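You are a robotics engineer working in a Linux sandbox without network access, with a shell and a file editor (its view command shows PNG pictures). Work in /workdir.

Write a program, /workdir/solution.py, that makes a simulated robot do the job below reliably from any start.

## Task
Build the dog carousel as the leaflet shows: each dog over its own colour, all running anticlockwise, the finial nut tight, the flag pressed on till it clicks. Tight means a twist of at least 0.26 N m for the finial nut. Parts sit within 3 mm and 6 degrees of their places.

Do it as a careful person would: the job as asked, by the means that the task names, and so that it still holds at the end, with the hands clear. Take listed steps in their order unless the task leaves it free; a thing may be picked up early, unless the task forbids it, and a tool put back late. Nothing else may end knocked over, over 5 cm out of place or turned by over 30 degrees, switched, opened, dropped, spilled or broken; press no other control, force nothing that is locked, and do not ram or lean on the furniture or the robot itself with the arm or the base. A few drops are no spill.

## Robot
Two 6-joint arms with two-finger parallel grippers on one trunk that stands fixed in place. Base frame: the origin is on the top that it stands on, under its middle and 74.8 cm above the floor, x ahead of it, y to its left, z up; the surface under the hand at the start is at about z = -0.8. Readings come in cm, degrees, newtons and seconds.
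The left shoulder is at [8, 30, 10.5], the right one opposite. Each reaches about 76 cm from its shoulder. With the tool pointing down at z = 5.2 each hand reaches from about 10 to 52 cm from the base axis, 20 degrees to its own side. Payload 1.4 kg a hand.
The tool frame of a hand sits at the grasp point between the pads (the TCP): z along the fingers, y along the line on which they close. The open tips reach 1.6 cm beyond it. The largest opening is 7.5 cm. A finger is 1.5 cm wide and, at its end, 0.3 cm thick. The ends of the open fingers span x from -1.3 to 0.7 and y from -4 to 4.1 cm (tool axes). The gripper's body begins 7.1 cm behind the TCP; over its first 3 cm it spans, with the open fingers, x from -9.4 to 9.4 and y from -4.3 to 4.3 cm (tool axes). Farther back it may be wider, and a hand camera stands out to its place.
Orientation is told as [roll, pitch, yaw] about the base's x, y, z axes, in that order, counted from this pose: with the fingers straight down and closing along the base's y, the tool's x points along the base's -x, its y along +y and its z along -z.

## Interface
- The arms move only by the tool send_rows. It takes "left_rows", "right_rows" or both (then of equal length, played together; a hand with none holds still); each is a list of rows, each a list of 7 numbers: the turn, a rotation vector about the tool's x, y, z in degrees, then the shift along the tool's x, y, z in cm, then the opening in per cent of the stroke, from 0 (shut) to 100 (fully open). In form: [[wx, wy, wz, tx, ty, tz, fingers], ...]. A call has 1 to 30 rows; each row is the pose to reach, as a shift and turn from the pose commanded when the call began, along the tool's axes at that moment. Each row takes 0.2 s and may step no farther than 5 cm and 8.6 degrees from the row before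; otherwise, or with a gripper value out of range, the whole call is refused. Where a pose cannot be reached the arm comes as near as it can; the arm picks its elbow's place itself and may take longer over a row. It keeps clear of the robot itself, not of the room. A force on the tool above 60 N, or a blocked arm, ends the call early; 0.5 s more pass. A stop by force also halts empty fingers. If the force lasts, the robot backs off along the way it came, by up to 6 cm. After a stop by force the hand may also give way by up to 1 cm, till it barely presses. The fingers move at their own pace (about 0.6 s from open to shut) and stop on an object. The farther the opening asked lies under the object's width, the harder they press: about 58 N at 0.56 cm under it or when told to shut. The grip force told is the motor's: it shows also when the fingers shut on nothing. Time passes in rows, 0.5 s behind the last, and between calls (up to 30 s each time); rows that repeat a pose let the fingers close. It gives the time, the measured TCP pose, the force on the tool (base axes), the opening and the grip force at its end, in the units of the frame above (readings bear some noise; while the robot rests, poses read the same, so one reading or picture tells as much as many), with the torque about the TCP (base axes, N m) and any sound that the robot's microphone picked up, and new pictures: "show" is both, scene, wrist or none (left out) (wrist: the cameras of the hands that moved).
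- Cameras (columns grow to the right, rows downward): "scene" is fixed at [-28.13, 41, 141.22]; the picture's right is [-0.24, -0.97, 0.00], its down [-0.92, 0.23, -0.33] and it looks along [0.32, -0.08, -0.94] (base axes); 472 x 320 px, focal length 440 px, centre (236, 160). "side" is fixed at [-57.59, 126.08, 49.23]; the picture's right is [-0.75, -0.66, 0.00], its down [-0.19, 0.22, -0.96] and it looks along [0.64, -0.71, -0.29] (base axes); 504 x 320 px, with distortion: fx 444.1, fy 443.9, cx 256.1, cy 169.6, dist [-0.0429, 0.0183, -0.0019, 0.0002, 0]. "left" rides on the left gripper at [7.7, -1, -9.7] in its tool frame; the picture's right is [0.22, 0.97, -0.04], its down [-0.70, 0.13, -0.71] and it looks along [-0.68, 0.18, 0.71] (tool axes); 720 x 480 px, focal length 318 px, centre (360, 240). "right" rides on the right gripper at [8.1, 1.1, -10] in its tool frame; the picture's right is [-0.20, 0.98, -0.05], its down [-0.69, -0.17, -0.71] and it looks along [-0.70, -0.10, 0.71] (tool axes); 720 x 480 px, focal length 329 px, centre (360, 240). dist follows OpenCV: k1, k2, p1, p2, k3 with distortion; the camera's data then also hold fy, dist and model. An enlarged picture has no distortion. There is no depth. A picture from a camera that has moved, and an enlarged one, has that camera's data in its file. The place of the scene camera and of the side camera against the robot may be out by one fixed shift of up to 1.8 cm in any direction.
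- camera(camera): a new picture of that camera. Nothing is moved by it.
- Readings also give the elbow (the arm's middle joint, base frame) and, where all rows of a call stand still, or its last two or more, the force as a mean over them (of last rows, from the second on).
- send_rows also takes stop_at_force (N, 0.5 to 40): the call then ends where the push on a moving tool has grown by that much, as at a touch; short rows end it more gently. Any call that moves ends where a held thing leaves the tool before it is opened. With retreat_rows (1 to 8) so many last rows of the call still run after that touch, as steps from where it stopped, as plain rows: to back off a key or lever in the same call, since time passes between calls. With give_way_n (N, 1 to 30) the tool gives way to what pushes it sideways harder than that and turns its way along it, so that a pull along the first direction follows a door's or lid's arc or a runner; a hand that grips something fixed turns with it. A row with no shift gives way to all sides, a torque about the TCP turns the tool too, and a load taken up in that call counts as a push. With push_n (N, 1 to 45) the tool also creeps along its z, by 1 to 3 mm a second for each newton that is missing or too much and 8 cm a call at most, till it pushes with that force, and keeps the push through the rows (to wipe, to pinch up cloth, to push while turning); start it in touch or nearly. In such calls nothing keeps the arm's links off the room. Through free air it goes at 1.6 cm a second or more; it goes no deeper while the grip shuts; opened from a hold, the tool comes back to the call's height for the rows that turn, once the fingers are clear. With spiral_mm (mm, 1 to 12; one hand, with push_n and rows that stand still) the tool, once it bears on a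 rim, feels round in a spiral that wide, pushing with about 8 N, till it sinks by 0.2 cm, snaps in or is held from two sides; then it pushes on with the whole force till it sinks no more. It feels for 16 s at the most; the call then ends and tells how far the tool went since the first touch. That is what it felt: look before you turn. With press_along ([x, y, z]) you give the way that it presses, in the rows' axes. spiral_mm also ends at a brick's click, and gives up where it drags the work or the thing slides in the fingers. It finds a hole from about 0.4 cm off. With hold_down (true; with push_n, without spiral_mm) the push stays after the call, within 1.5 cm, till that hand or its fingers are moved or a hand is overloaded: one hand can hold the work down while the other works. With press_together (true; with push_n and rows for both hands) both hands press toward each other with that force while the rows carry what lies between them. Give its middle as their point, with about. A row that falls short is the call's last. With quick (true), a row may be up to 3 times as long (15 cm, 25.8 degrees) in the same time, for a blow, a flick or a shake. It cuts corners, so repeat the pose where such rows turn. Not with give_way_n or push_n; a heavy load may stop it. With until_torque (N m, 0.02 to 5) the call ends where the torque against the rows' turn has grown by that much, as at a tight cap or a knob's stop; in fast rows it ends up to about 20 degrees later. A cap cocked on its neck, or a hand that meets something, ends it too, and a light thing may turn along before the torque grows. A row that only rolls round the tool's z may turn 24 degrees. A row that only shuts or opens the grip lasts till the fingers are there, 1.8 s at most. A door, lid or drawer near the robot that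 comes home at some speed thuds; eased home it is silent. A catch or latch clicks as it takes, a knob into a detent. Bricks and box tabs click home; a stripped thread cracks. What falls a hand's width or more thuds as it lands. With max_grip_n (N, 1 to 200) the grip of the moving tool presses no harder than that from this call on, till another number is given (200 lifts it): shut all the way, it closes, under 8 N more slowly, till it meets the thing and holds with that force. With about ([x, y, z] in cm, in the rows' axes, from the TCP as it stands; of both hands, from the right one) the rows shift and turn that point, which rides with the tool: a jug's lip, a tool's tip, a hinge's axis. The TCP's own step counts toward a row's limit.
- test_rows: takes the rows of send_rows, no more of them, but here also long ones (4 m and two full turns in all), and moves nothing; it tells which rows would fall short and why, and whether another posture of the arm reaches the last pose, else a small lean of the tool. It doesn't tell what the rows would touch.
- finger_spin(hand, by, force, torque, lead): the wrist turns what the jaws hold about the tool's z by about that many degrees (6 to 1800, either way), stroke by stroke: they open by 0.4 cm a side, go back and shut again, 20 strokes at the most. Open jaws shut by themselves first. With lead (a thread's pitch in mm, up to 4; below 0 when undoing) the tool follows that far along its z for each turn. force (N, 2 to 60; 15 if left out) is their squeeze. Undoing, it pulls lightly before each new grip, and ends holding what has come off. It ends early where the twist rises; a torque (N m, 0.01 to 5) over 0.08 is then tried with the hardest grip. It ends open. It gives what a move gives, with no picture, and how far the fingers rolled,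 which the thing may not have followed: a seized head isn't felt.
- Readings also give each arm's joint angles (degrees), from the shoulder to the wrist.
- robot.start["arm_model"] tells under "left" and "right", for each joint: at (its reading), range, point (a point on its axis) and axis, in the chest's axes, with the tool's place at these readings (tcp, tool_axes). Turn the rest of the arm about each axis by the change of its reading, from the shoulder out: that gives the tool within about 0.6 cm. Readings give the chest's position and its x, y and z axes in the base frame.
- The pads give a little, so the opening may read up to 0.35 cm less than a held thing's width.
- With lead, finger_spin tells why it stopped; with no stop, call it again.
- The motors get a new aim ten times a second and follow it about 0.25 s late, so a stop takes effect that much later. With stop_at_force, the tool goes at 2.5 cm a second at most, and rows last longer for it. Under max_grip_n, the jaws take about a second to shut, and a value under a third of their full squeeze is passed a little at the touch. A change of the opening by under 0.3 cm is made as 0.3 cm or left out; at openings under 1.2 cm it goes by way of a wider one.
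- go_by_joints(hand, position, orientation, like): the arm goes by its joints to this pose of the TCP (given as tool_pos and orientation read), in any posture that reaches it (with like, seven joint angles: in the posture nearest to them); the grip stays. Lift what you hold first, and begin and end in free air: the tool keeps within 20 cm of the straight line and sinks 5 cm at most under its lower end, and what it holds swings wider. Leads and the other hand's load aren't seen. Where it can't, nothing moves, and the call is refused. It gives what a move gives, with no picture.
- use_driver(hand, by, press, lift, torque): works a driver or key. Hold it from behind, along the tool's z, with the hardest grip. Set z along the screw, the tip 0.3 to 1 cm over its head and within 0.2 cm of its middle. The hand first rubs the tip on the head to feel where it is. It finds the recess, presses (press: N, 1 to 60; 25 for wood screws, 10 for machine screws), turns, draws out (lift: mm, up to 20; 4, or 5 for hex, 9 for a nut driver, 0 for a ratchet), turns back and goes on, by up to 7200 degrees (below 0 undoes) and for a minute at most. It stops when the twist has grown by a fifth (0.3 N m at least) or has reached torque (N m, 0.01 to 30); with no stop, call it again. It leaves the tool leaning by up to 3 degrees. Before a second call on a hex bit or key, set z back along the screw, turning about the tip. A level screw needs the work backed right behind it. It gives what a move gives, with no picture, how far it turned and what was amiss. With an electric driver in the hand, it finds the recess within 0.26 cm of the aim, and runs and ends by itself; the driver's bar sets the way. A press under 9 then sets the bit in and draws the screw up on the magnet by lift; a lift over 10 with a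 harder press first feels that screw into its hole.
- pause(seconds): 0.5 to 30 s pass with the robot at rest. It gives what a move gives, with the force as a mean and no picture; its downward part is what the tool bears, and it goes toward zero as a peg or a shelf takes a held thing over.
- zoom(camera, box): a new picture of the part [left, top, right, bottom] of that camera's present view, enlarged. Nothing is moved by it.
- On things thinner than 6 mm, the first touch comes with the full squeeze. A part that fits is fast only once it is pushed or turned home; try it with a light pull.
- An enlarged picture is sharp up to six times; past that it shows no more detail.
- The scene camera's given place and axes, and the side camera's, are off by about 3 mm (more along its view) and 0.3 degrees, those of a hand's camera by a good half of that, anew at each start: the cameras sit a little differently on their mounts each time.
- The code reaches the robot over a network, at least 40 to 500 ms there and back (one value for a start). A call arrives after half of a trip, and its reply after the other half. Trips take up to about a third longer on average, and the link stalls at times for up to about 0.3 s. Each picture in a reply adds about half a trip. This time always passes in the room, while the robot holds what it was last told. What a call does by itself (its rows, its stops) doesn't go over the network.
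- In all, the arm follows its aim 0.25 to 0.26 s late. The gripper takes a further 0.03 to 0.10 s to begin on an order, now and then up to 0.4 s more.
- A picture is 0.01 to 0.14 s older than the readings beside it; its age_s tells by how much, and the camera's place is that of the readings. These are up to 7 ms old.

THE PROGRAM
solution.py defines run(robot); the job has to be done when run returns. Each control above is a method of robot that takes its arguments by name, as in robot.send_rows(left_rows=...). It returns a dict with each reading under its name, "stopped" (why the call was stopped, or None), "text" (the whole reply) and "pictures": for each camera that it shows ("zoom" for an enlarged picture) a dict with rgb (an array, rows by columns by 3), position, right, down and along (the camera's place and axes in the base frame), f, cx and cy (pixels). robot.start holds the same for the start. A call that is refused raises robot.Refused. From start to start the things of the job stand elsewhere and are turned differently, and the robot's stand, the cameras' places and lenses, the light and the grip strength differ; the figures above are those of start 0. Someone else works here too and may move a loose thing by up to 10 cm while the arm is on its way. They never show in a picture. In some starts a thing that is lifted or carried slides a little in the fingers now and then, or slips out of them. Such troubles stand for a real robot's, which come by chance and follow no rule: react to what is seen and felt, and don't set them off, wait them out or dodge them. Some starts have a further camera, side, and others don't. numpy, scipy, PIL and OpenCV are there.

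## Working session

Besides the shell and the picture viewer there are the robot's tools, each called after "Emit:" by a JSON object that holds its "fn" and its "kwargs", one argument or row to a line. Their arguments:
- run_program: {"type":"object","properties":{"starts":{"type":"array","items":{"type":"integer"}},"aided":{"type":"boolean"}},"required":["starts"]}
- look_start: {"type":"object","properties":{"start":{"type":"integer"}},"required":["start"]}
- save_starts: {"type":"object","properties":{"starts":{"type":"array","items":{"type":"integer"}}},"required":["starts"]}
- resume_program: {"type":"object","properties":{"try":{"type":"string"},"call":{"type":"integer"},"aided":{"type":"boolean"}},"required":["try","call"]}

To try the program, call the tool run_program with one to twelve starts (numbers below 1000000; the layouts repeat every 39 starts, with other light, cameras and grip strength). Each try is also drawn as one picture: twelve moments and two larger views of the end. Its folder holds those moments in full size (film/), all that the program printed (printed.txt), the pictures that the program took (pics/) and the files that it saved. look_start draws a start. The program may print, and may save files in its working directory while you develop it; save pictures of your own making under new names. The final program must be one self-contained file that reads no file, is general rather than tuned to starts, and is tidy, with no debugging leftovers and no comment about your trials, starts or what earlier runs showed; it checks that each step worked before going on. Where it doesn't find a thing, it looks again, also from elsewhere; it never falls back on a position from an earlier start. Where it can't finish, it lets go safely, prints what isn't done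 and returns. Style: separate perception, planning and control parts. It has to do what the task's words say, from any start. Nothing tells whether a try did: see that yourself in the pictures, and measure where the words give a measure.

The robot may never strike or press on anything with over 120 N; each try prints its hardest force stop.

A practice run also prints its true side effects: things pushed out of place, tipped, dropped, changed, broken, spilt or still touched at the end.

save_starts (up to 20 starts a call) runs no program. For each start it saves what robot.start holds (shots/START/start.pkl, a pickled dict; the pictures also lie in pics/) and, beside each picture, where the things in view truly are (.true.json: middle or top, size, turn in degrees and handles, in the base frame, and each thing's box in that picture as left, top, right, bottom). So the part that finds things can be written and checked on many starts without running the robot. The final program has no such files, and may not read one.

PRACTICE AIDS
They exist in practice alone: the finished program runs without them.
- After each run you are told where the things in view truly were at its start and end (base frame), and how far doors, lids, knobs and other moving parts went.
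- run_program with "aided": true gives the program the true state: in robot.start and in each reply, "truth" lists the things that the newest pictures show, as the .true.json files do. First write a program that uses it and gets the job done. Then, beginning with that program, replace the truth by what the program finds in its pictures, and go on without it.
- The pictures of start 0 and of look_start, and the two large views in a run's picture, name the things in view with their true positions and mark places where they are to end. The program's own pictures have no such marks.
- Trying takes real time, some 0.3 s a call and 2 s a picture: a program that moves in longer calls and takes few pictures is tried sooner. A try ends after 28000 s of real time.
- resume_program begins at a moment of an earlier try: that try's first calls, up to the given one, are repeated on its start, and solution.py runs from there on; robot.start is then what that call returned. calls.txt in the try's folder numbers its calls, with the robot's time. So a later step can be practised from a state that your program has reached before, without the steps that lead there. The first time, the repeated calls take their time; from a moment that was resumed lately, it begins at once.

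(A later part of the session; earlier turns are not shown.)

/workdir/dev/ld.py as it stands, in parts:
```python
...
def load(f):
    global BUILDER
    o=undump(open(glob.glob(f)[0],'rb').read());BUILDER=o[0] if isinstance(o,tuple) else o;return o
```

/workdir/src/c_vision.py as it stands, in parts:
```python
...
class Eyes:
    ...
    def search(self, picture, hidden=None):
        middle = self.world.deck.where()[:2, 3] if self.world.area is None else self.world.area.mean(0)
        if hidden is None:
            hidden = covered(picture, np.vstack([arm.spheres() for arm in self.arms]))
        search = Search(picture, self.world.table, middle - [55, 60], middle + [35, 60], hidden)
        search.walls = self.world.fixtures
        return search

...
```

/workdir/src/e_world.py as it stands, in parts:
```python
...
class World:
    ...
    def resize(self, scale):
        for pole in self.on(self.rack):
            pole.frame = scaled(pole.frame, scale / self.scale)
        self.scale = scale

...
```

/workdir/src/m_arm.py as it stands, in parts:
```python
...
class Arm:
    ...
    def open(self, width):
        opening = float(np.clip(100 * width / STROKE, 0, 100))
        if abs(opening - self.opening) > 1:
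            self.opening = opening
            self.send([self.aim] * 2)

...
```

```bash
cd /workdir && cat src/d_space.py; cat exp/dbg.py exp/lim.py; cat dev/lg; ls runs | tail -8
```

```text
# ======================================================================================
# Planning: free space
# ======================================================================================

STROKE = 7.5
FINGER_END = 1.6
POINTING_DOWN = np.diag([-1.0, 1.0, -1.0])


class Block:
    """An obstacle: a box with half sizes, or a cylinder about its z axis."""

    def __init__(self, frame, half, cylinder=False):
        self.frame, self.half = frame, np.asarray(half, float)
        self.corner = self.half[0] if cylinder else 0.0
        self.extent = np.abs(frame[:3, :3]) @ self.half

    @classmethod
    def post(cls, frame, radius, bottom, top):
        return cls(frame @ pose([0, 0, (bottom + top) / 2]), [radius, radius, (top - bottom) / 2], True)

    def distance(self, points):
        p = np.abs((points - self.frame[:3, 3]) @ self.frame[:3, :3]) - self.half
        x, y, z = p[..., 0] + self.corner, p[..., 1] + self.corner, p[..., 2]
        flat = np.hypot(np.maximum(x, 0), np.maximum(y, 0)) + np.minimum(np.maximum(x, y), 0) - self.corner
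        return np.hypot(np.maximum(flat, 0), np.maximum(z, 0)) + np.minimum(np.maximum(flat, z), 0)

    def spheres(self):
        """Rows of x, y, z and radius along its outside."""
        radius = self.half.min()
        inner, step = self.half - radius, max(1.4 * radius, 0.8)
        x, y, z = (np.linspace(-h, h, int(math.ceil(2 * h / step)) + 1) for h in inner)
        flat = itertools.product(x, y)
        if self.corner:
            flat = [inner[0] * heading(a)[:2] for a in np.linspace(0, 360, int(4 * inner[0]) + 1, endpoint=False)]
        return np.insert(place(self.frame, [[*p, h] for p in flat for h in z]), 3, radius, axis=1)


@functools.cache
def solids(kind, scale):
    """Blocks that stand in for a part, in its own frame."""
    cone = [(np.interp(z + 0.15, [0, HUB_BOTTOM], [ROOF_RADIUS, HUB_RADIUS]), z, z + 0.5) for z in np.arange(0, 3, 0.5)]
    posts = {
        "deck": [(DECK_RADIUS, 0, DECK_TOP), (MAST_RADIUS, DECK_TOP, MAST_TOP)],
        "foot": [(FOOT_RADIUS, 0, FOOT_HEIGHT)],
        "column": [(COLUMN_RADIUS, 0, COLUMN_HEIGHT)],
        "pole": [(POLE_RADIUS, 0, POLE_LENGTH), (BEAD_RADIUS, BEAD_BOTTOM, BEAD_TOP)],
        "ceiling": [(CEILING_RADIUS, 0, CEILING_TOP), (KNOB_RADIUS, CEILING_TOP, KNOB_TOP)],
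        "roof": cone + [(HUB_RADIUS, 3, HUB_TOP)],
        "nut": [(NUT_RADIUS, 0, NUT_SIDE), (PEG_RADIUS, NUT_SIDE, NUT_TOP)],
        "flag": [(CAP_RADIUS, 0, CAP_HEIGHT), (STAFF_RADIUS, CAP_HEIGHT, FLAG_TOP)],
    }
    boxes = {
        "rack": [((0, 0, RACK_TOP / 2), (*RACK_HALF, RACK_TOP / 2))],
        "flag": [((1.2, 0, 3.45), (1.1, 0.1, 0.35))],
        **dict.fromkeys(DOGS, [((-0.05, 0, 1.02), (1.7, DOG_HALF, 1.02)), ((1.8, 0, 2.5), (0.8, DOG_HALF, 0.5)),
                               ((-2.0, 0, 2.25), (0.27, DOG_HALF, 0.42))]),
    }
    return ([Block.post(np.eye(4), *(scale * np.array(post))) for post in posts.get(kind, [])]
            + [Block(pose(scale * np.array(middle)), scale * np.array(half)) for middle, half in boxes.get(kind, [])])


def blocks_of(kind, frame, scale):
    return [Block(frame @ block.frame, block.half, block.corner > 0) for block in solids(kind, scale)]


def spheres_of(kind, frame, scale):
    return np.vstack([block.spheres() for block in blocks_of(kind, frame, scale)])


class Clutter:
    """Unknown low things on the table, from a mask of what is not bare in a plan view."""

    def __init__(self, plan, mask, table):
        self.plan = plan
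        self.apart = ndimage.distance_transform_edt(~mask) * plan.cell
        self.top = table + np.minimum(2.5 + 2 * plan.cell * ndimage.distance_transform_edt(mask), 8.0)
        self.extent = np.array([*(np.array(mask.shape) * plan.cell / 2), 4.0])
        self.frame = pose(np.append(plan.low, table) + self.extent)

    def distance(self, points):
        cells = np.clip(((points[..., :2] - self.plan.low) / self.plan.cell + 0.5).astype(int), 0,
                        np.array(self.plan.shape) - 1)
        x, y = cells[..., 0], cells[..., 1]
        return np.hypot(self.apart[x, y], np.maximum(points[..., 2] - self.top[x, y], 0))


def finger_section(z):
    """Back edge, front edge (tool x) and thickness of a finger at a place along the tool's z."""
    back = np.interp(z, [-5.8, -4.6, -4.2, -3.3, FINGER_END], [-9.1, -9.1, -7.2, -5.2, -0.75])
    front = np.interp(z, [-5.8, FINGER_END], [0.9, 0.5])
    thickness = np.interp(z, [-5.0, -4.0, -2.0, 0.0, FINGER_END], [2.9, 2.1, 1.1, 0.5, 0.28])
    return back, front, thickness


def hand_spheres(camera):
    """Rows of x, y, z, radius and side (which finger it rides on) that fill the hand."""
    rows = []
    z = FINGER_END - 0.15
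    while z > -5.0:
        back, front, thickness = finger_section(z)
        radius = thickness / 2
        step = max(0.5, 1.3 * radius)
        for x in np.linspace(back + radius, front - radius, int((front - back - thickness) / step) + 2):
            rows += [[x, side * radius, z, radius, side] for side in (-1, 1)]
        z -= step
    rows += [[x, side * 2.1, -5.3, 0.8, side] for x in np.linspace(-8.4, 0.2, 7) for side in (-1, 1)]
    rows += [[x, y, -6.7, 1.15, 0] for x in np.linspace(-8.4, -0.2, 6) for y in np.linspace(-3.2, 3.2, 5)]
    rows += [[-4.4, 0, z, 3.0, 0] for z in (-9.5, -12, -14.5, -17)] + [[-7.8, 0, -8.8, 1.8, 0]]
    eye = np.asarray(camera) + 0.8 * unit(camera)
    rows += [[*p, 0.55, 0] for p in np.linspace([-1.2, 0, -11.3], eye, 10)[:-1]] + [[*eye, 1.7, 0]]
    return np.array(rows, float)


class Body:
    """Spheres that cover one arm, grown a little with their distance from the tool point."""

    def __init__(self, kinematics, camera):
        self.kinematics = kinematics
        self.hand = hand_spheres(camera)
        growth = 0.03 * np.maximum(np.linalg.norm(self.hand[:, :3], axis=1) - 2.0, 0.0)
        self.hand[:, 3] += growth
        self.hand[:, 1] += growth * self.hand[:, 4]

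    def spheres(self, joints, width, load=None):
        """Centres (poses x spheres x 3) and radii; load holds rows of x, y, z, radius in the tool."""
        tools, points = self.kinematics.chain(joints)
        local = self.hand[:, :4].copy()
        local[:, 1] += self.hand[:, 4] * width / 2
        if load is not None:
            local = np.vstack([local, load])
        centres = [local[:, :3] @ tools[:, :3, :3].transpose(0, 2, 1) + tools[:, None, :3, 3]]
        shoulder, elbow, wrist, middle = points.transpose(1, 0, 2)
        motor = np.cross(unit(middle - wrist), unit(np.cross(UP, shoulder - self.kinematics.base)))
        links = [(middle + 5.5 * motor, 4.2), (wrist, 4.8), ((wrist + middle) / 2, 4.5), (elbow, 6.0)]
        links += [(elbow + s * (wrist - elbow), 4.0) for s in (0.2, 0.35, 0.5, 0.65, 0.8)]
        links += [(shoulder + s * (elbow - shoulder), 4.2) for s in (0.55, 0.7, 0.85)]
        centres.append(np.stack([c for c, _ in links], 1))
        return np.concatenate(centres, 1), np.concatenate([local[:, 3], [r for _, r in links]])

    def root(self, joints):
        """Rows of x, y, z and radius that cover the stand and the upper arm."""
        shoulder, elbow = self.kinematics.chain(joints)[1][0, :2]
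        return np.insert([shoulder - 5 * UP, *np.linspace(shoulder, elbow, 7)], 3, [5.5, 5.5] + [4.2] * 6, axis=1)

    def blocks(self, joints, margin):
        """The arm as an obstacle to the other one."""
        (centres,), radii = self.spheres(joints, 0.0)
        tool = self.kinematics.forward(joints)
        return ([Block.post(pose(c), r, -r, r) for c, r in zip(centres[-13:], radii[-13:] + margin)]
                + [Block(tool @ pose([-4.3, 0, -8]), np.array([5.2, 5.5, 9.6]) + margin)])


class Space:
    """Clearances and paths of one arm, with a given opening and load, among obstacles."""

    def __init__(self, body, blocks, floor, width, load=None):
        self.body, self.blocks, self.floor, self.width, self.load = body, blocks, floor, width, load
        self.kinematics = body.kinematics

    def clearance(self, joints, cap=4.0):
        joints = np.atleast_2d(joints)
        centres, radii = self.body.spheres(joints, self.width, self.load)
        least = np.minimum((centres[..., 2] - radii).min(1) - self.floor, cap)
        low, high = (centres - radii[:, None]).min(1), (centres + radii[:, None]).max(1)
        for block in self.blocks:
            middle = block.frame[:3, 3]
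            apart = np.maximum(low - middle, middle - high) - block.extent
            near = np.flatnonzero(apart.max(1) < np.maximum(least, 0.0))
            if len(near):
                least[near] = np.minimum(least[near], (block.distance(centres[near]) - radii).min(1))
        return np.minimum(least, self._from_upper_arm(joints, centres[:, :-12], radii[:-12]))

    def _from_upper_arm(self, joints, centres, radii):
        points = self.kinematics.chain(joints)[1]
        offset, along = centres - points[:, :1], unit(points[:, 1:2] - points[:, :1])
        reach = np.clip((offset * along).sum(-1, keepdims=True), 0.0, self.kinematics.UPPER)
        return (np.linalg.norm(offset - reach * along, axis=-1) - radii).min(1) - 4.5

    def tool_clearance(self, tools, cap=4.0):
        """Clearance of tool poses; poses out of reach get a large negative value."""
        joints, margin = self.kinematics.solve(tools)
        out = np.full(len(joints), -9.0)
        if (margin > 0).any():
            out[margin > 0] = self.clearance(joints[margin > 0], cap)
        return out

    def path(self, start, goal, wanted=2.0, tries=600):
        """Joint waypoints from start to goal, or None. Near its ends it may be as tight as they are."""
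        ends = np.array([start, goal])
        tight = np.minimum(self.clearance(ends) - 0.15, wanted)

        def free(a, b):
            steps = np.linspace(a, b, int(np.abs(b - a).max() / 1.5) + 2)
            away = np.abs(steps[:, None] - ends).max(-1)
            need = np.minimum((tight + 0.12 * np.maximum(away - 3.0, 0.0)).min(1), wanted)
            return bool((self.clearance(steps, wanted + 0.1) >= need).all())

        if free(start, goal):
            return [start, goal]
        for lift in (10, 20, 35, 50):
            for first, second in ((1, 1), (0, 1), (1, 0)):
                route = [start, self._raised(start, lift * first), self._raised(goal, lift * second), goal]
                if all(free(a, b) for a, b in zip(route, route[1:])):
                    return self._shortened(route, free)
        route = self._grown(start, goal, free, tries)
        return self._shortened(route, free) if route else None

    def _raised(self, joints, lift):
        limits = self.kinematics.limits
        return np.clip(joints + lift * np.array([0, -0.7, 0.0, 0.3, 0, 0]), limits[:, 0] + 1, limits[:, 1] - 1)

    def _grown(self, start, goal, free, tries):
        random = np.random.default_rng(0)
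        low = np.minimum(np.minimum(start, goal), [min(start[0], goal[0]) - 25, -50, 40, -10, 45, -100])
        high = np.maximum(np.maximum(start, goal), [max(start[0], goal[0]) + 25, 30, 140, 86, 135, 100])
        low, high = np.maximum(low, self.kinematics.limits[:, 0]), np.minimum(high, self.kinematics.limits[:, 1])
        trees = [[[start]], [[goal]]]
        for attempt in range(tries):
            own, other = trees[attempt % 2], trees[1 - attempt % 2]
            target = random.uniform(low, high)
            branch = min(own, key=lambda b: norm(b[-1] - target))
            step = target - branch[-1]
            new = branch[-1] + step * min(1.0, random.uniform(8, 50) / norm(step))
            if not free(branch[-1], new):
                continue
            own.append(branch + [new])
            mate = min(other, key=lambda b: norm(b[-1] - new))
            if free(new, mate[-1]):
                route = own[-1] + mate[::-1]
                return route[::-1] if attempt % 2 else route
        return None

    @staticmethod
    def _shortened(route, free):
        out, at = [route[0]], 0
        while at < len(route) - 1:
            at = next(k for k in range(len(route) - 1, at, -1) if k == at + 1 or free(route[at], route[k]))
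            out.append(route[at])
        return out


import sys, pickle, time, io, base64, zlib, traceback, os
np.set_printoptions(precision=2, suppress=True, linewidth=220)
G = globals()
OUT = G.get("OUT", "")


class Tap:
    def __init__(s, robot, n=0):
        s.r, s.n, s.start, s.Refused, s.log, s.t0, s.c0 = robot, n, robot.start, robot.Refused, [], time.time(), time.process_time()
        s.f = open(OUT + "log.txt", "w", 1); s.g = open(OUT + "moves.txt", "w", 1)

    def __getattr__(s, name):
        def call(**kw):
            r = getattr(s.r, name)(**kw); s.n += 1
            s.log.append((s.n, name, kw, {k: v for k, v in r.items() if k not in ("pictures", "scene", "left", "right", "side", "zoom")}))
            extra = [l for l in r["text"].split("\n") if l and not l.startswith(("left_", "right_", "chest", "time_s")) and "f, cx and cy" not in l and "joints allow" not in l]
            if extra and name not in ("camera", "zoom"): say("  >", name, " | ".join(extra)[:300])
            return r
        return call


def say(*a):
    print(f"[{TAP.n} {time.time() - TAP.t0:.0f}s c{time.process_time() - TAP.c0:.0f}]", *a, file=TAP.f)


class Pk(pickle.Pickler):
    def persistent_id(s, o):
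        if isinstance(o, Tap): return "TAP"
        if isinstance(o, type) and G.get(o.__name__) is o and o.__module__ == Tap.__module__: return o.__name__


class Up(pickle.Unpickler):
    def persistent_load(s, k): return G[k]


def dump(o, name):
    b = io.BytesIO(); Pk(b).dump(o); open(OUT + name, "wb").write(zlib.compress(b.getvalue(), 1))


def undump(b): return Up(io.BytesIO(zlib.decompress(b))).load()


def overlay(p, figs, text=""):
    im = np.ascontiguousarray(np.clip(p.rgb[..., ::-1] * 150 / p.level, 0, 255).astype(np.uint8))
    if any(f.fitted for f in figs):
        e = Edges(p, figs)
        if len(e.owner):
            u = p.project(e.points())[0]; m, st = e.search(u, 5)
            for a, b, c in zip(u, m, st):
                cv2.circle(im, tuple(np.round(a * 16).astype(int).tolist()), 16, (0, 255, 0) if abs(b) < 1.8 and c > .2 else (0, 0, 255) if c > .2 else (255, 0, 255), -1, cv2.LINE_AA, 4)
    cv2.putText(im, text, (4, 18), 0, .6, (0, 255, 255), 2)
    return im


def hook(cls, name, before=None, after=None):
    cls = G.get(cls); f = getattr(cls, name, None)
    if f is None: return
    def g(s, *a, **k):
        m = before(s, *a, **k) if before else None
        r = f(s, *a, **k)
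        if after: after(s, m, r, *a, **k)
        return r
    setattr(cls, name, g)


LAST = {}
hook("Fit", "refine", after=lambda s, m, r, *a: LAST.update(fit=s))


def shot(tag):
    fit = LAST["fit"]
    for k, p in enumerate(fit.pictures[:3]):
        cv2.imwrite(f"{OUT}o{TAP.n:04d}_{tag}_{k}.jpg", overlay(p, fit.figures, f"{TAP.n} {tag}"), [1, 88])


def sup(f): return f"{f.found}/{f.expected}"
def at(F): return f"{F[:3, 3]}y{bearing(F[:3, 0]):.0f}" + (f"t{angle_between(F[:3, 2], UP):.1f}" if F[2, 2] < .99999 else "")
def snap(tag): return lambda s, *a, **k: dump((BUILDER, a, k), f"s{TAP.n:04d}_{tag}.pk")
def mv(m): return "None" if m is None else f"{m.arm.name} w{m.width:.1f} lean{angle_between(m.tool[:3, 2], -UP):.0f} q{m.arm.kinematics.joints(m.tool).round()} drop{m.drop:.1f} c{m.cost:.1f} {'' if m.final else 'RELAY ' + at(m.target)}"


def _lay(s, m, r, p, hidden):
    say("layout", r, f"scale {s.world.scale:.3f}", "missing", [q.kind for q in s.world.all() if q.frame is None], "deck", at(s.world.deck.where()) if r else "")
    cv2.imwrite(f"{OUT}o{TAP.n:04d}_layout.jpg", overlay(p, list(s.figures({None: []}).values())))
hook("Eyes", "lay_out", after=_lay)
def _cal(s, m, r, c):
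    F = LAST["fit"].figures; say("look", c.arm.name, r, sum(f.found for f in F), f"{support_of(F):.2f}", c.arm.joints.round(), c.state[:12], f"{100 * c.state[12]:.2f}%"); shot("cal")
hook("Eyes", "calibrate", after=_cal)
def _fit(s, m, r, part, guesses, ps, *a):
    F = r[1]; who = sys._getframe(2).f_code.co_name; own = [F[p] for p in [part] + s.world.on(part)]
    msg = f"  {who} {part.kind} {r[0]:.2f} n{sum(f.expected for f in own)} g{len(guesses)} p{len(ps)} d{twist(F[part].now(), moved(part.where(), ps[0].links if who == 'measure' else []))}"
    if who == "measure": msg += f" deck {sup(F[s.world.deck])}{twist(F[s.world.deck].now(), s.world.deck.frame)[2:5]}" + (f" pole {sup(F[s.world.carrier(part.kind)])}" if part.kind in DOGS + ("flag",) else "")
    if who == "inspect" and part.parent is s.world.deck: msg += f" seat{twist(F[part].now(), s.world.seat(part))[[2, 5]]}"
    elif ps[0].links: msg += f" hand{ps[0].links[0].value()[3:6]}"
    say(msg); LAST["fit"] = Fit(ps, list(F.values())); shot(who.strip("_")[:3] + "_" + part.kind)
hook("Eyes", "_fit", after=_fit)
hook("Builder", "aim", snap("aim"))
hook("Builder", "sight", snap("sight"))
def _adv(s, part):
    say("== ADVANCE", part.kind, "held" if part.holder() else part.parent.kind if part.parent else ""); dump(s, f"k{TAP.n:04d}_{part.kind}.pk")
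    if G.get("STOP") and STOP(s, part): raise KeyboardInterrupt
hook("Builder", "advance", _adv)
hook("Builder", "choose", lambda s, part, move: say("plan", part.kind, at(part.where()), mv(move)))
hook("Part", "lose", lambda s: say("!! LOSE", s.kind, sys._getframe(2).f_code.co_name, "sure" if s.sure else ""))
hook("Eyes", "find", lambda s, search: [p for p in s.world.all() if p.frame is None], lambda s, m, r, search: say("  find", *[f"{p.kind} {at(p.where()) if p.known() else None}" for p in m]))
hook("Arm", "press", after=lambda s, m, r, tools, forces, **k: say(f"  press {np.ravel(forces)[-1]:.0f} F{s.force} T{s.torque} err{twist(s.where(), tools[-1])[2:]}", r or ""))
hook("Arm", "shut", after=lambda s, m, r, *a: say("  shut", s.width, s.reply.get(s.name + "_grip_force")))
hook("Arm", "lower", lambda s, *a, **k: TAP.n, lambda s, m, r, *a, **k: say(f"  lower {TAP.n - m} calls, short {r:.2f} F{s.force}"))
hook("Mover", "watcher", after=lambda s, m, r, arm, point, *a, **k: say("  watcher", r and (r.joints.round(), (r.where() @ r.lens)[:3, 3] - point)))
hook("Trouble", "__init__", lambda s, *a: say("!! TROUBLE", *a))
hook("Arm", "line", lambda s, tool, *a, **k: LAST.update(line=tool), lambda *a, **k: LAST.update(line=None))
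def _send(s, m, r, aims, **k):
    T = LAST.get("line")
    print(TAP.n, s.name[0], len(aims), "at", s.where()[:3, 3], "trail", twist(s.aim, s.reading)[3:], "err", twist(s.where(), T) if T is not None else "", "F", s.force, "T", s.torque, "w", s.width, file=TAP.g)
hook("Arm", "send", after=_send)
hook("Builder", "__init__", lambda s, robot: G.update(BUILDER=s))

plain_run = run


def go_on(B):
    try: B.build()
    except Trouble as t: print("Giving up", t)
    B.retire(); print([p.name for p in B.world.parts if not p.done])


def run(robot):
    global TAP, BUILDER
    TAP = Tap(robot, G.get("RESUME_AT", 0))
    try:
        if "RESUME" in G:
            BUILDER = undump(base64.b64decode(RESUME)); G.get("resumed", go_on)(BUILDER)
        else:
            G.get("main", plain_run)(TAP)
    except KeyboardInterrupt: pass
    except Exception:
        say(traceback.format_exc()); print(traceback.format_exc()[-400:])
    finally:
        say("END"); dump(BUILDER, f"k{TAP.n:04d}_end.pk"); pickle.dump(TAP.log, open(OUT + "calls.pkl", "wb"))
        print(f"calls {TAP.n} wall {time.time() - TAP.t0:.0f} cpu {time.process_time() - TAP.c0:.0f}")
TR = [0]
hook("Builder", "recover", lambda s, part: TR.__setitem__(0, TR[0] + 1))
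def STOP(B, part): return time.time() - TAP.t0 > 4200 or TR[0] >= 12
#!/bin/bash
# lg dir pattern [width]
grep -E -- "${2:-.}" $1/log.txt | grep -E '^\[' | sed -E 's/^\[([0-9]+) [0-9]+s c[0-9]+\]/\1/; s/  +/ /g; s/\[ /[/g; s/ \]/]/g; s/([ \[-])0\./\1./g' | cut -c1-${3:-170}
028_start9
029_start9
030_start0
030_start1
030_start2
030_start3
030_start4
030_start5
```

```bash
cd /workdir && sed -n 150,372p src/c_fit.py; cat dev/ld.py
```

```text
        arm = points - self.pivot - self.value()[3:6]
        return (np.cross(np.radians(self.spread[:3].T), arm[:, None]).transpose(0, 2, 1) + self.spread[3:6]
                + arm[:, :, None] * self.spread[6])


def moved(frame, links):
    for link in reversed(links):
        frame = link.motion() @ frame
    return frame


class Figure:
    """A part as it is expected in pictures. One that is not fitted only hides what lies behind it."""

    def __init__(self, kind, frame, scale, links=(), fitted=True):
        self.kind, self.frame, self.scale, self.links, self.fitted = kind, frame, scale, list(links), fitted
        self.expected = self.found = self.merit = 0

    def now(self):
        return moved(self.frame, self.links)

    def size(self):
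        return self.scale * (1 + sum(link.value()[6] for link in self.links))

    def support(self):
        """The share of its expected edges that the last fit found."""
        return self.found / max(self.expected, 8)

    def surfaces(self, eye):
        frame, size = self.now(), self.size()
        local = place(inverse(frame), eye) / size
        return [(surface, offset, local - offset, frame, size) for surface, offset in SHAPES[self.kind]]


def cast(figures, eye, rays):
    """Depth, paint and figure index of what each ray meets first."""
    depth, paint, owner = np.full(len(rays), np.inf), np.full(len(rays), NOTHING), np.full(len(rays), -1)
    directions = unit(rays)
    for index, figure in enumerate(figures):
        for surface, offset, local, frame, size in figure.surfaces(eye):
            middle = place(frame, (surface.middle + offset) * size) - eye
            near = np.flatnonzero(middle @ middle - (directions @ middle) ** 2 < (surface.bound * size) ** 2)
            if len(near):
                t, colour = surface.hit(local, rays[near] @ frame[:3, :3] / size)
                closer = t < depth[near]
                depth[near[closer]], paint[near[closer]], owner[near[closer]] = t[closer], colour[closer], index
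    return depth, paint, owner


class Edges:
    """The visible borders between different paints that the figures should show in a picture."""

    def __init__(self, picture, figures):
        self.picture, self.figures = picture, figures
        eye = picture.now()[:3, 3]
        local, tangents, owner = [], [], []
        for index, figure in enumerate(figures):
            for surface, offset, own_eye, frame, _ in figure.surfaces(eye) if figure.fitted else []:
                step = np.clip(6 * norm(own_eye - surface.middle) / picture.f, 0.06 + surface.bound / 100, 0.35)
                points, along = surface.edges(own_eye, step)
                local.append(points + offset)
                tangents.append(along @ frame[:3, :3].T)
                owner.append(np.full(len(points), index))
        self.local, self.owner, tangents = np.vstack(local), np.concatenate(owner), np.vstack(tangents)
        points = self.points()
        pixels, depth = picture.project(points)
        keep = np.flatnonzero(picture.shows(pixels) & (depth > 2))
        keep = keep[~picture.hides(points[keep])]
        along = unit(picture.project(points[keep] + 0.01 * tangents[keep])[0] - pixels[keep])
        normal = along[:, ::-1] * [1, -1]
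        apart = np.maximum(1.3, 0.03 * picture.f / depth[keep])[:, None]
        (d0, p0, o0), (d1, p1, o1) = (cast(figures, eye, picture.rays(pixels[keep] + s * apart * normal)) for s in (-1, 1))
        front = np.maximum(*(cast(figures, eye, picture.rays(pixels[keep] + s * apart * normal))[0] for s in (-0.4, 0.4)))
        good = (p0 != p1) & (front > depth[keep] - 0.05) & ((o0 == self.owner[keep]) | (o1 == self.owner[keep]))
        self.local, self.owner = self.local[keep[good]], self.owner[keep[good]]
        self.normal, self.paints = normal[good], np.stack([p0, p1], 1)[good]

    def points(self):
        out = np.zeros_like(self.local)
        for index in np.unique(self.owner):
            figure = self.figures[index]
            out[self.owner == index] = place(figure.now(), self.local[self.owner == index] * figure.size())
        return out

    def linearised(self, links):
        """Pixels of the edge points, their depths, and the pixels' derivatives by all states."""
        points = self.points()
        pixels, depth = self.picture.project(points)
        blocks = []
        for link in links:
            sign = np.array([link in f.links for f in self.figures], float)[self.owner] - (link in self.picture.links)
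            blocks.append(link.effect(points) * sign[:, None, None])
        motion = self.picture.now()[:3, :3].T @ np.concatenate(blocks, 2)
        lean = (pixels - self.picture.centre)[:, :, None]
        return pixels, depth, (self.picture.f * motion[:, :2] - lean * motion[:, 2:]) / depth[:, None, None]

    def contrast(self, candidates, blur):
        """For sets of edge pixels, how well the paints on both sides of the edges suit the picture."""
        shrink = max(1.0, blur / 1.5)
        small = cv2.resize(self.picture.rgb, None, fx=1 / shrink, fy=1 / shrink, interpolation=cv2.INTER_AREA)
        colours = self.picture.colours(small)
        maps = np.zeros((len(PAINT) + 1,) + small.shape[:2], np.float32)
        for paint in np.unique(self.paints[self.paints != NOTHING]):
            like = self.picture.palette.likeness(paint, *colours).astype(np.float32)
            maps[paint] = cv2.GaussianBlur(like, (0, 0), 0.7 * blur / shrink)
        pick, pixels = candidates
        total = 0.0
        for sign in (-1, 1):
            at = ((pixels + sign * blur * self.normal[pick] + 0.5) / shrink).astype(int)
            x, y = np.clip(at[..., 0], 0, small.shape[1] - 1), np.clip(at[..., 1], 0, small.shape[0] - 1)
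            total = total + sign * (maps[self.paints[pick, 1], y, x] - maps[self.paints[pick, 0], y, x])
        return total.mean(-1)

    def search(self, pixels, reach):
        """Offset along its normal, and strength (0 to 1), of the best border near each edge pixel."""
        span = int(reach) + 4
        offsets = np.arange(-span, span + 1)
        line = pixels[:, None] + offsets[:, None] * self.normal[:, None]
        side = (self.normal[:, ::-1] * [1, -1])[:, None]
        rgb = sum(self.picture.sample(line + k * side) for k in (-1.5, 0, 1.5)) / 3
        smooth = ndimage.gaussian_filter1d(rgb, 0.7, axis=1)
        change = smooth[:, 4:-2] - smooth[:, 2:-4]
        change = change - 0.5 * change.mean(-1, keepdims=True)
        slope = np.linalg.norm(change, axis=-1)
        colours = self.picture.colours(smooth)
        like = np.zeros((2,) + rgb.shape[:2])
        for k, paint in itertools.product((0, 1), np.unique(self.paints[self.paints != NOTHING])):
            rows = self.paints[:, k] == paint
            like[k, rows] = self.picture.palette.likeness(paint, *(c[rows] for c in colours))
        before = np.where(self.paints[:, :1] == NOTHING, 1 - 0.6 * like[1], like[0])[:, :-6]
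        after = np.where(self.paints[:, 1:] == NOTHING, 1 - 0.6 * like[0], like[1])[:, 6:]
        strength = slope ** 2 / (slope ** 2 + (0.05 * self.picture.level) ** 2) * np.sqrt(before * after + 0.003)
        peak = (slope[:, 1:-1] >= slope[:, :-2]) & (slope[:, 1:-1] >= slope[:, 2:])
        score = strength[:, 1:-1] * peak * slope[:, 1:-1] ** 0.3 * np.exp(-0.7 * (offsets[4:-4] / reach) ** 2)
        rows, best = np.arange(len(pixels)), score.argmax(1) + 1
        left, top, right = (slope[rows, best + k] for k in (-1, 0, 1))
        fraction = np.clip(0.5 * (right - left) / np.maximum(2 * top - left - right, 1e-6), -0.5, 0.5)
        return offsets[best + 3] + fraction, strength[rows, best] * peak[rows, best - 1]


class Fit:
    """Moves links until the figures' edges lie on those in the pictures."""

    def __init__(self, pictures, figures):
        self.pictures, self.figures = pictures, figures
        self.links = list({id(k): k for item in pictures + figures for k in item.links}.values())
        self.cuts = np.cumsum([len(link.state) for link in self.links])
        self.information = np.zeros((self.cuts[-1],) * 2)

    def state(self):
        return np.concatenate([link.state for link in self.links])

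    def set_state(self, state):
        for link, part in zip(self.links, np.split(state, self.cuts[:-1])):
            link.state = part.copy()

    def edges(self):
        return [e for e in (Edges(p, self.figures) for p in self.pictures) if len(e.owner) >= 4]

    def explore(self, rounds=5, count=1200, widest=1.0):
        """Random search within the priors, from coarse to fine, for where the colours agree."""
        random = np.random.default_rng(0)
        root = widest * np.eye(self.cuts[-1])
        for _ in range(rounds):
            state, views = self.state(), self.edges()
            steps = np.vstack([0 * state, random.normal(size=(count, len(state))) @ root.T])
            score, scatter = -0.002 * ((state + steps) ** 2).sum(1), 0.0
            for edges in views:
                pixels, _, slope = edges.linearised(self.links)
                pick = random.permutation(len(pixels))[:200]
                shifts = (slope[pick] @ steps.T).transpose(2, 0, 1)
                scatter = max(scatter, shifts.std())
                blur = float(np.clip(0.3 * shifts.std(), 1.5, max(0.25 * pixels.std(0).max(), 1.5)))
                score = score + edges.contrast((pick, pixels[pick] + shifts), blur) / len(views)
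            best = steps[np.argsort(-score)[:30]]
            self.set_state(state + best[0])
            if scatter < 3.0:
                break
            away = best - best[0]
            root = np.linalg.cholesky(0.5 * away.T @ away / len(best) + 0.02 * root @ root.T)
        return self

    def refine(self, reaches=(8, 5, 3, 2.5)):
        """Robust least squares on the distances to the borders found near the expected edges."""
        for reach in reaches:
            views, start = self.edges(), self.state()
            for figure in self.figures:
                figure.expected = figure.found = 0
            if not views:
                break
            rows, misses, weights, slack, noise = [], [], [], [], []
            for edges in views:
                pixels, depth, slope = edges.linearised(self.links)
                fine = np.hypot(1.0, 0.015 * edges.picture.f / depth)
                miss, strength = edges.search(pixels, reach * float(np.median(fine)))
                rows.append((edges.normal[:, :, None] * slope).sum(1))
                misses.append(miss)
                weights.append(strength)
                slack.append(fine)
                noise.append(0.35 * fine * max(1.0, math.sqrt(strength.sum() / 40)))
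            rows, miss, strength, slack, noise = (np.concatenate(x) for x in (rows, misses, weights, slack, noise))
            step = 0 * start
            for width in np.geomspace(0.8 * reach, max(0.2 * reach, 0.6), 6):
                left = (miss - rows @ step) / slack
                weight = strength / (1 + (left / width) ** 2) ** 2 / noise ** 2
                self.information = rows.T @ (weight[:, None] * rows)
                step = np.linalg.solve(self.information + np.eye(len(start)), rows.T @ (weight * miss) - start)
            self.set_state(start + step)
            agree = (np.abs(miss - rows @ step) < 1.3 * slack) & (strength > 0.2)
            owner = np.concatenate([edges.owner for edges in views])
            for index, figure in enumerate(self.figures):
                figure.expected, figure.found = int((owner == index).sum()), int(agree[owner == index].sum())
        return self


def support_of(figures):
    return sum(figure.found for figure in figures) / max(sum(figure.expected for figure in figures), 8)


def sliding(kind, frame, scale, angle, distance):
    """The freedom of a thing to slide and turn on the table."""
    pivot = place(frame, middle_of(kind) * scale)
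    return Link(pivot, [0, 0, 0 if is_round(kind, frame) else angle, distance, distance, 0])
exec(open('/workdir/dev/lib.py').read().replace("exec(open('/workdir/exp/base.py').read().replace('def run(','def xrun('))","import pickle,time;DOWN=POINTING_DOWN"))
OUT='/tmp/x/';exec(compile(open('/workdir/exp/dbg.py').read(),'/workdir/exp/dbg.py','exec'))
class _R: start=None;Refused=Exception
TAP=Tap(_R);TAP.f=sys.stdout
def load(f):
    global BUILDER
    o=undump(open(glob.glob(f)[0],'rb').read());BUILDER=o[0] if isinstance(o,tuple) else o;return o
```

```bash
cd /workdir && for s in 1 2 5; do echo == $s; dev/lg runs/030_start$s 'TROUBLE|LOSE|  > ' 200 | cut -c1-230 | head -24; done; sed -n 90,187p src/a_geom.py
```

```text
== 1
650 !! TROUBLE the left arm cannot reach so far
654 > send_rows right hand out of reach, approached as far as the arm can: row 2 (row 2: the arm would meet the robot's body; short by 1.9 cm and 3.0 degrees)
655 !! TROUBLE the right arm was stopped: out of reach
1503 > send_rows stopped in row 7 (left hand): the torque grew by the amount asked; the commanded pose is now the measured one
1646 > send_rows heard: snap
== 2
134 > send_rows heard: thud
1297 !! LOSE nut aim sure
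1297 !! TROUBLE the nut is not where it was
1379 > send_rows right hand out of reach, approached as far as the arm can: row 26 (row 26: the arm would meet the robot's body; short by .6 cm and 1.0 degrees)
1380 !! TROUBLE the right arm was stopped: out of reach
1384 > send_rows left hand out of reach, approached as far as the arm can: row 6 (row 6: the arm would meet the robot's body; short by 3.9 cm and 5.0 degrees)
1385 !! TROUBLE the left arm was stopped: out of reach
1397 !! TROUBLE the nut is not to be found
1478 > send_rows right hand out of reach, approached as far as the arm can: row 27 (row 27: the arm would meet the robot's body; short by 3.6 cm and 6.0 degrees)
1479 !! TROUBLE the right arm was stopped: out of reach
1483 > send_rows left hand out of reach, approached as far as the arm can: row 6 (row 6: the arm would meet the robot's body; short by 3.9 cm and 5.0 degrees)
1484 !! TROUBLE the left arm was stopped: out of reach
1496 !! TROUBLE the nut is not to be found
1577 > send_rows right hand out of reach, approached as far as the arm can: row 27 (row 27: the arm would meet the robot's body; short by 3.7 cm and 6.0 degrees)
1578 !! TROUBLE the right arm was stopped: out of reach
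1582 > send_rows left hand out of reach, approached as far as the arm can: row 5 (row 5: the arm would meet the robot's body; short by .6 cm and 1.0 degrees)
1583 !! TROUBLE the left arm was stopped: out of reach
1595 !! TROUBLE the nut is not to be found
1676 > send_rows right hand out of reach, approached as far as the arm can: row 27 (row 27: the arm would meet the robot's body; short by 3.9 cm and 6.0 degrees)
1677 !! TROUBLE the right arm was stopped: out of reach
1681 > send_rows left hand out of reach, approached as far as the arm can: row 5 (row 5: the arm would meet the robot's body; short by .4 cm and 1.0 degrees)
1682 !! TROUBLE the left arm was stopped: out of reach
1694 !! TROUBLE the nut is not to be found
1775 > send_rows right hand out of reach, approached as far as the arm can: row 27 (row 27: the arm would meet the robot's body; short by 3.8 cm and 6.0 degrees)
== 5
99 > send_rows right hand out of reach, approached as far as the arm can: row 8 (row 8: the arm would meet the other arm; short by 1.0 cm and .0 degrees)
132 > send_rows heard: thud
777 > send_rows left hand out of reach, approached as far as the arm can: row 26 (row 26: the arm can't take that pose from this posture; short by 1.7 cm and 5.0 degrees)
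778 !! TROUBLE the left arm was stopped: out of reach
1354 > send_rows stopped in row 12 (left hand): the torque grew by the amount asked; the commanded pose is now the measured one
1462 > send_rows heard: snap
    """Distance and angle between two poses."""
    return norm(a[:3, 3] - b[:3, 3]), norm(turn_vector(a[:3, :3].T @ b[:3, :3]))


def swing_onto(a, b):
    """The rotation vector that takes one direction to another by the shortest way."""
    return unit(np.cross(a, b)) * angle_between(a, b)


def levelled(frame, z):
    return pose([*frame[:2, 3], z], turn(swing_onto(frame[:3, 2], UP)) @ frame[:3, :3])


def twist(a, b):
    """Turn and shift that lead from pose b to pose a."""
    return np.concatenate([turn_vector(a[:3, :3] @ b[:3, :3].T), a[:3, 3] - b[:3, 3]])


class Kinematics:
    """Closed-form model of one arm. Joints: swing, shoulder, elbow, wrist pitch, wrist tilt, roll."""

    SHOULDER_OUT, SHOULDER_UP = 2.0, 10.5
    UPPER, FORE, FORE_BEND = 26.4, 25.224, 13.76
    WRIST, HAND, CRANK = 7.4, 16.63, 4.4
    STIFFNESS = np.array([80.0, 80.0, 80.0, 10.0, 10.0, 10.0])  # N m per radian

    def __init__(self, model):
        self.base = np.array([model["point"][0][0], model["point"][0][1], 0.0])
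        self.offsets = np.zeros(6)
        self.sense = np.sign(model["axis"][0][2])
        self.limits = np.delete(np.array(model["range"], float), 2, axis=0)

    def chain(self, joints):
        """Tool poses, and the shoulder, elbow and two wrist points, for rows of joint angles."""
        q = np.radians(np.atleast_2d(joints) + self.offsets)
        swing = self.sense * q[:, 0]
        zero = np.zeros(len(q))
        out = np.stack([np.cos(swing), np.sin(swing), zero], 1)
        side = np.stack([-np.sin(swing), np.cos(swing), zero], 1)

        def pitched(angle):
            return np.sin(angle)[:, None] * out + np.cos(angle)[:, None] * UP

        shoulder = self.base + self.SHOULDER_OUT * out + self.SHOULDER_UP * UP
        elbow = shoulder + self.UPPER * pitched(q[:, 1])
        wrist = elbow + self.FORE * pitched(q[:, 1] + q[:, 2] - math.radians(self.FORE_BEND))
        pitch = q[:, 1] + q[:, 2] + q[:, 3]
        ahead, back = pitched(pitch), pitched(pitch + math.pi / 2)
        centre = wrist + self.WRIST * ahead
        tilt = (-self.sense * (q[:, 4] - math.pi / 2))[:, None]
        z = np.cos(tilt) * ahead + np.sin(tilt) * side
        across = np.cos(tilt) * side - np.sin(tilt) * ahead
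        roll = (self.sense * q[:, 5])[:, None]
        x = np.cos(roll) * back + np.sin(roll) * across
        y = np.cos(roll) * across - np.sin(roll) * back
        tool = np.zeros((len(q), 4, 4))
        tool[:, :3, 0], tool[:, :3, 1], tool[:, :3, 2] = x, y, z
        tool[:, :3, 3] = centre + self.HAND * z + self.CRANK * x
        tool[:, 3, 3] = 1.0
        return tool, np.stack([shoulder, elbow, wrist, centre], 1)

    def forward(self, joints):
        return self.chain(joints)[0][0]

    def solve(self, tools):
        """Joint angles for tool poses, and how far (degrees) they stay inside the joint limits."""
        tools = np.asarray(tools).reshape(-1, 4, 4)
        x, z = tools[:, :3, 0], tools[:, :3, 2]
        centre = tools[:, :3, 3] - self.HAND * z - self.CRANK * x - self.base
        swing = np.arctan2(centre[:, 1], centre[:, 0])
        zero = np.zeros(len(tools))
        out = np.stack([np.cos(swing), np.sin(swing), zero], 1)
        side = np.stack([-np.sin(swing), np.cos(swing), zero], 1)
        tilt = np.arcsin(np.clip((z * side).sum(1), -1, 1))
        pitch = math.pi - np.arctan2((z * out).sum(1), -z[:, 2])
        back = np.cos(pitch)[:, None] * out - np.sin(pitch)[:, None] * UP
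        roll = np.arctan2((x * np.cross(z, back)).sum(1), (x * back).sum(1))
        far = np.hypot(centre[:, 0], centre[:, 1]) - self.SHOULDER_OUT - self.WRIST * np.sin(pitch)
        high = centre[:, 2] - self.SHOULDER_UP - self.WRIST * np.cos(pitch)
        cosine = (far ** 2 + high ** 2 - self.UPPER ** 2 - self.FORE ** 2) / (2 * self.UPPER * self.FORE)
        bend = np.arccos(np.clip(cosine, -1, 1))
        shoulder = np.arctan2(far, high) - np.arctan2(self.FORE * np.sin(bend),
                                                      self.UPPER + self.FORE * np.cos(bend))
        elbow = bend + math.radians(self.FORE_BEND)
        joints = np.degrees(np.stack([self.sense * swing, shoulder, elbow, pitch - shoulder - elbow,
                                      math.pi / 2 - self.sense * tilt, self.sense * roll], 1)) - self.offsets
        return joints, np.where(cosine > 0.995, -1.0, self.margin(joints))

    def margin(self, joints):
        return np.minimum(joints - self.limits[:, 0], self.limits[:, 1] - joints).min(-1)

    def joints(self, tool):
        return self.solve(tool)[0][0]

    def lead(self, joints, point):
        """By how much the joints' aims must lead them for a point on the tool to press down with one newton."""
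        level, *heights = (self.chain(joints + step)[0][:, 2] @ [*point, 1] for step in np.eye(7, 6, -1) / 100)
        return np.degrees(np.degrees(level - heights).T / self.STIFFNESS)
```

```bash
cd /workdir && export OMP_NUM_THREADS=1 && cat > /tmp/oor.py <<'E'
import pickle,glob,re,numpy as np
np.set_printoptions(precision=1,suppress=True,linewidth=200)
seen=set()
for f in sorted(glob.glob('runs/0*/calls.pkl')):
    try: L=pickle.load(open(f,'rb'))
    except Exception as e: continue
    for i,(n,name,kw,r) in enumerate(L):
        t=r.get('text','')
        if 'out of reach' in t:
            h='left' if 'left_rows' in kw else 'right'; o='right' if h=='left' else 'left'
            why=re.search(r'\(row \d+: (.*?)\)',t)
            q=np.delete(r[h+'_joint angles'],2)
            key=(h,tuple((q/8).round()))
            if key in seen: continue
            seen.add(key)
            print(f[5:-10],n,h,why and why.group(1)[8:],'q',q,'from',np.delete(L[i-1][3].get(h+'_joint angles',[0]*7),2),'pos',r[h+'_tool_pos'],'elb',r[h+'_elbow'], 'other',np.delete(r[o+'_joint angles'],2) if 'other' in t else '')
E
python3 /tmp/oor.py
```

```text
020_start9 81 left would meet the robot's body; short by 1.1 cm and 1.0 degrees q [ 32.1 -49.6 163.7  14.4  88.2   5. ] from [ 25.  -41.6 145.7  19.1  88.4   6.7] pos [24.81, 17.16, 4.68] elb [-9.31, 39.6, 27.6] other 
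022_start9 2446 left at its end (1 is at the shoulder q [-72.3 -46.3  87.3  80.8 110.5  12.4] from [ 30.3   2.7 117.1  50.1  89.4  13.8] pos [4.97, 42.92, 35.25] elb [0.8, 13.69, 28.71] other 
026_start9 1108 left would meet the robot's body; short by 1.1 cm and 2.0 degrees q [-10.4 -56.1 151.   11.5  72.1  -0.1] from [-10.1 -56.1 151.   11.4  72.4   0. ] pos [32.59, 29.66, 18.32] elb [-13.59, 26.4, 25.22] other 
026_start9 1131 left would meet the robot's body; short by 0.5 cm and 1.0 degrees q [-10.9 -59.1 149.4  17.3  69.5  -2.5] from [-11.1 -58.8 149.2  16.9  69.2  -2.4] pos [31.14, 29.09, 18.83] elb [-14.3, 26.09, 24.0] other 
026_start9 1155 left would meet the robot's body; short by 0.3 cm and 1.0 degrees q [ -9.6 -59.4 148.1  20.1  71.4  -1.6] from [ -9.3 -59.1 148.   19.7  71.5  -1.4] pos [30.7, 28.91, 18.88] elb [-14.39, 26.49, 24.0] other 
026_start9 1179 left would meet the robot's body; short by 0.4 cm and 1.0 degrees q [ -9.4 -59.8 146.   25.2  72.   -3. ] from [ -9.8 -59.6 145.8  25.1  71.4  -3.2] pos [29.81, 28.96, 18.86] elb [-14.5, 26.6, 23.81] other 
026_start9 1291 left would meet the robot's body; short by 0.9 cm and 2.0 degrees q [ -5.5 -62.4 146.7  25.8  78.4   0.1] from [ -5.5 -62.4 146.7  25.8  78.4   0.1] pos [29.35, 28.87, 18.85] elb [-15.29, 27.89, 22.72] other 
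026_start9 1311 left at its end (1 is at the shoulder q [-30.  -33.   80.8  87.  127.    3.7] from [ 35.2  31.3  92.3  66.7 103.1 -15.3] pos [12.74, 45.2, 35.74] elb [-4.7, 23.8, 32.61] other 
030_start1 654 right would meet the robot's body; short by 1.9 cm and 3.0 degrees q [122.1 -15.4  63.1  41.2  90.8  -9.1] from [120.7 -17.3  61.2  36.   90.1 -10.6] pos [-10.85, -1.38, 52.94] elb [8.7, -34.21, 35.99] other 
030_start2 1379 right would meet the robot's body; short by 0.6 cm and 1.0 degrees q [113.9 -17.5  55.1  22.9  82.1 -13.4] from [  0.3 -25.1  86.2  69.6  90.3   0.1] pos [-6.19, -5.55, 66.84] elb [8.41, -35.41, 35.71] other 
030_start2 1384 left would meet the robot's body; short by 3.9 cm and 5.0 degrees q [133.8  -8.4  69.9  72.  106.9  20.7] from [115.2 -21.6  69.   74.7 107.8  18.6] pos [-13.24, 5.13, 34.26] elb [7.29, 31.28, 36.61] other 
030_start5 99 right would meet the other arm; short by 1.0 cm and 0.0 degrees q [ 84.5  18.   93.4  35.7  68.3 -26.7] from [ 84.4  21.  104.1  21.4  68.4 -26.6] pos [6.04, 14.88, 10.34] elb [7.0, -19.89, 35.6] other [-111.9  -25.3   85.1   69.7   90.1    0. ]
030_start5 777 left can't take that pose from this posture; short by 1.7 cm and 5.0 degrees q [ 24.1 -35.9  66.4  33.9  82.  -31.2] from [-112.   -25.5   85.4   69.5   90.3    0.1] pos [21.69, 22.92, 63.11] elb [-6.32, 35.5, 31.89] other 
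```

```bash
cd /workdir && dev/lg runs/030_start1 . 220 | awk '$1>=636 && $1<=668' ; dev/lg runs/030_start5 . 220 | awk '$1>=770 && $1<=790'
```

```text
636 find green None
640 find green None
643 find green None
646 find green None
649 find green None
650 !! TROUBLE the left arm cannot reach so far
654 > send_rows right hand out of reach, approached as far as the arm can: row 2 (row 2: the arm would meet the robot's body; short by 1.9 cm and 3.0 degrees)
655 !! TROUBLE the right arm was stopped: out of reach
660 find green None
664 find green None
668 find green [14.06 14.26 .4]y-133
773 shut 1.12 22.0
777 > send_rows left hand out of reach, approached as far as the arm can: row 26 (row 26: the arm can't take that pose from this posture; short by 1.7 cm and 5.0 degrees)
778 !! TROUBLE the left arm was stopped: out of reach
778 watcher None
779 measure red .76 n45 g2 p1 d[-.36 -.07 -.38 .01 .03 .07] deck 149/178[.22 .05 .02] pole 106/143 hand[-.04 -.01 -.16]
786 measure red .74 n46 g1 p1 d[.01 -.09 -.18 . -. .] deck 147/173[.17 .01 .03] pole 94/120 hand[-.02 -.05 -.28]
```

```bash
cd /workdir && export OMP_NUM_THREADS=1 && python3 - <<'E'
import cv2,glob,json,pickle
a=cv2.imread('start0/pics/000_side.png');b=cv2.imread('start0/pics/000_scene.png')
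import numpy as np
fs=sorted(glob.glob('runs/030_start1/o*_layout.jpg'));c=cv2.imread(fs[0]);c=cv2.resize(c,(976,int(976*c.shape[0]/c.shape[1])))
cv2.imwrite('v/a.png',np.vstack([np.hstack([a,b]),c]))
s=pickle.load(open('shots/1/start.pkl','rb'));print(s['arm_model']['left']['point'][0],s['arm_model']['right']['point'][0],s['chest position'])
E
dev/lg runs/030_start1 'layout|find' 200 | head -5
```

```text
[6.0, 30.0, -4.09] [6.0, -30.0, -4.09] [-0.01, 0.02, 10.49]
28 find rack [19.11 65. .4]y84 foot [11.1 64.41 .4]y0 column [27.38 74.05 .4]y0 blue [15.22 51.75 .4]y107 green None yellow [20.33 40.82 .4]y102 orange [5.74 51.14 .4]y130 red [21.21 31.84 .4]y167 pur
28 layout True scale .955 missing ['green'] deck [33.28 48.01 .4]y172
614 find green None
626 find green None
630 find green None
```

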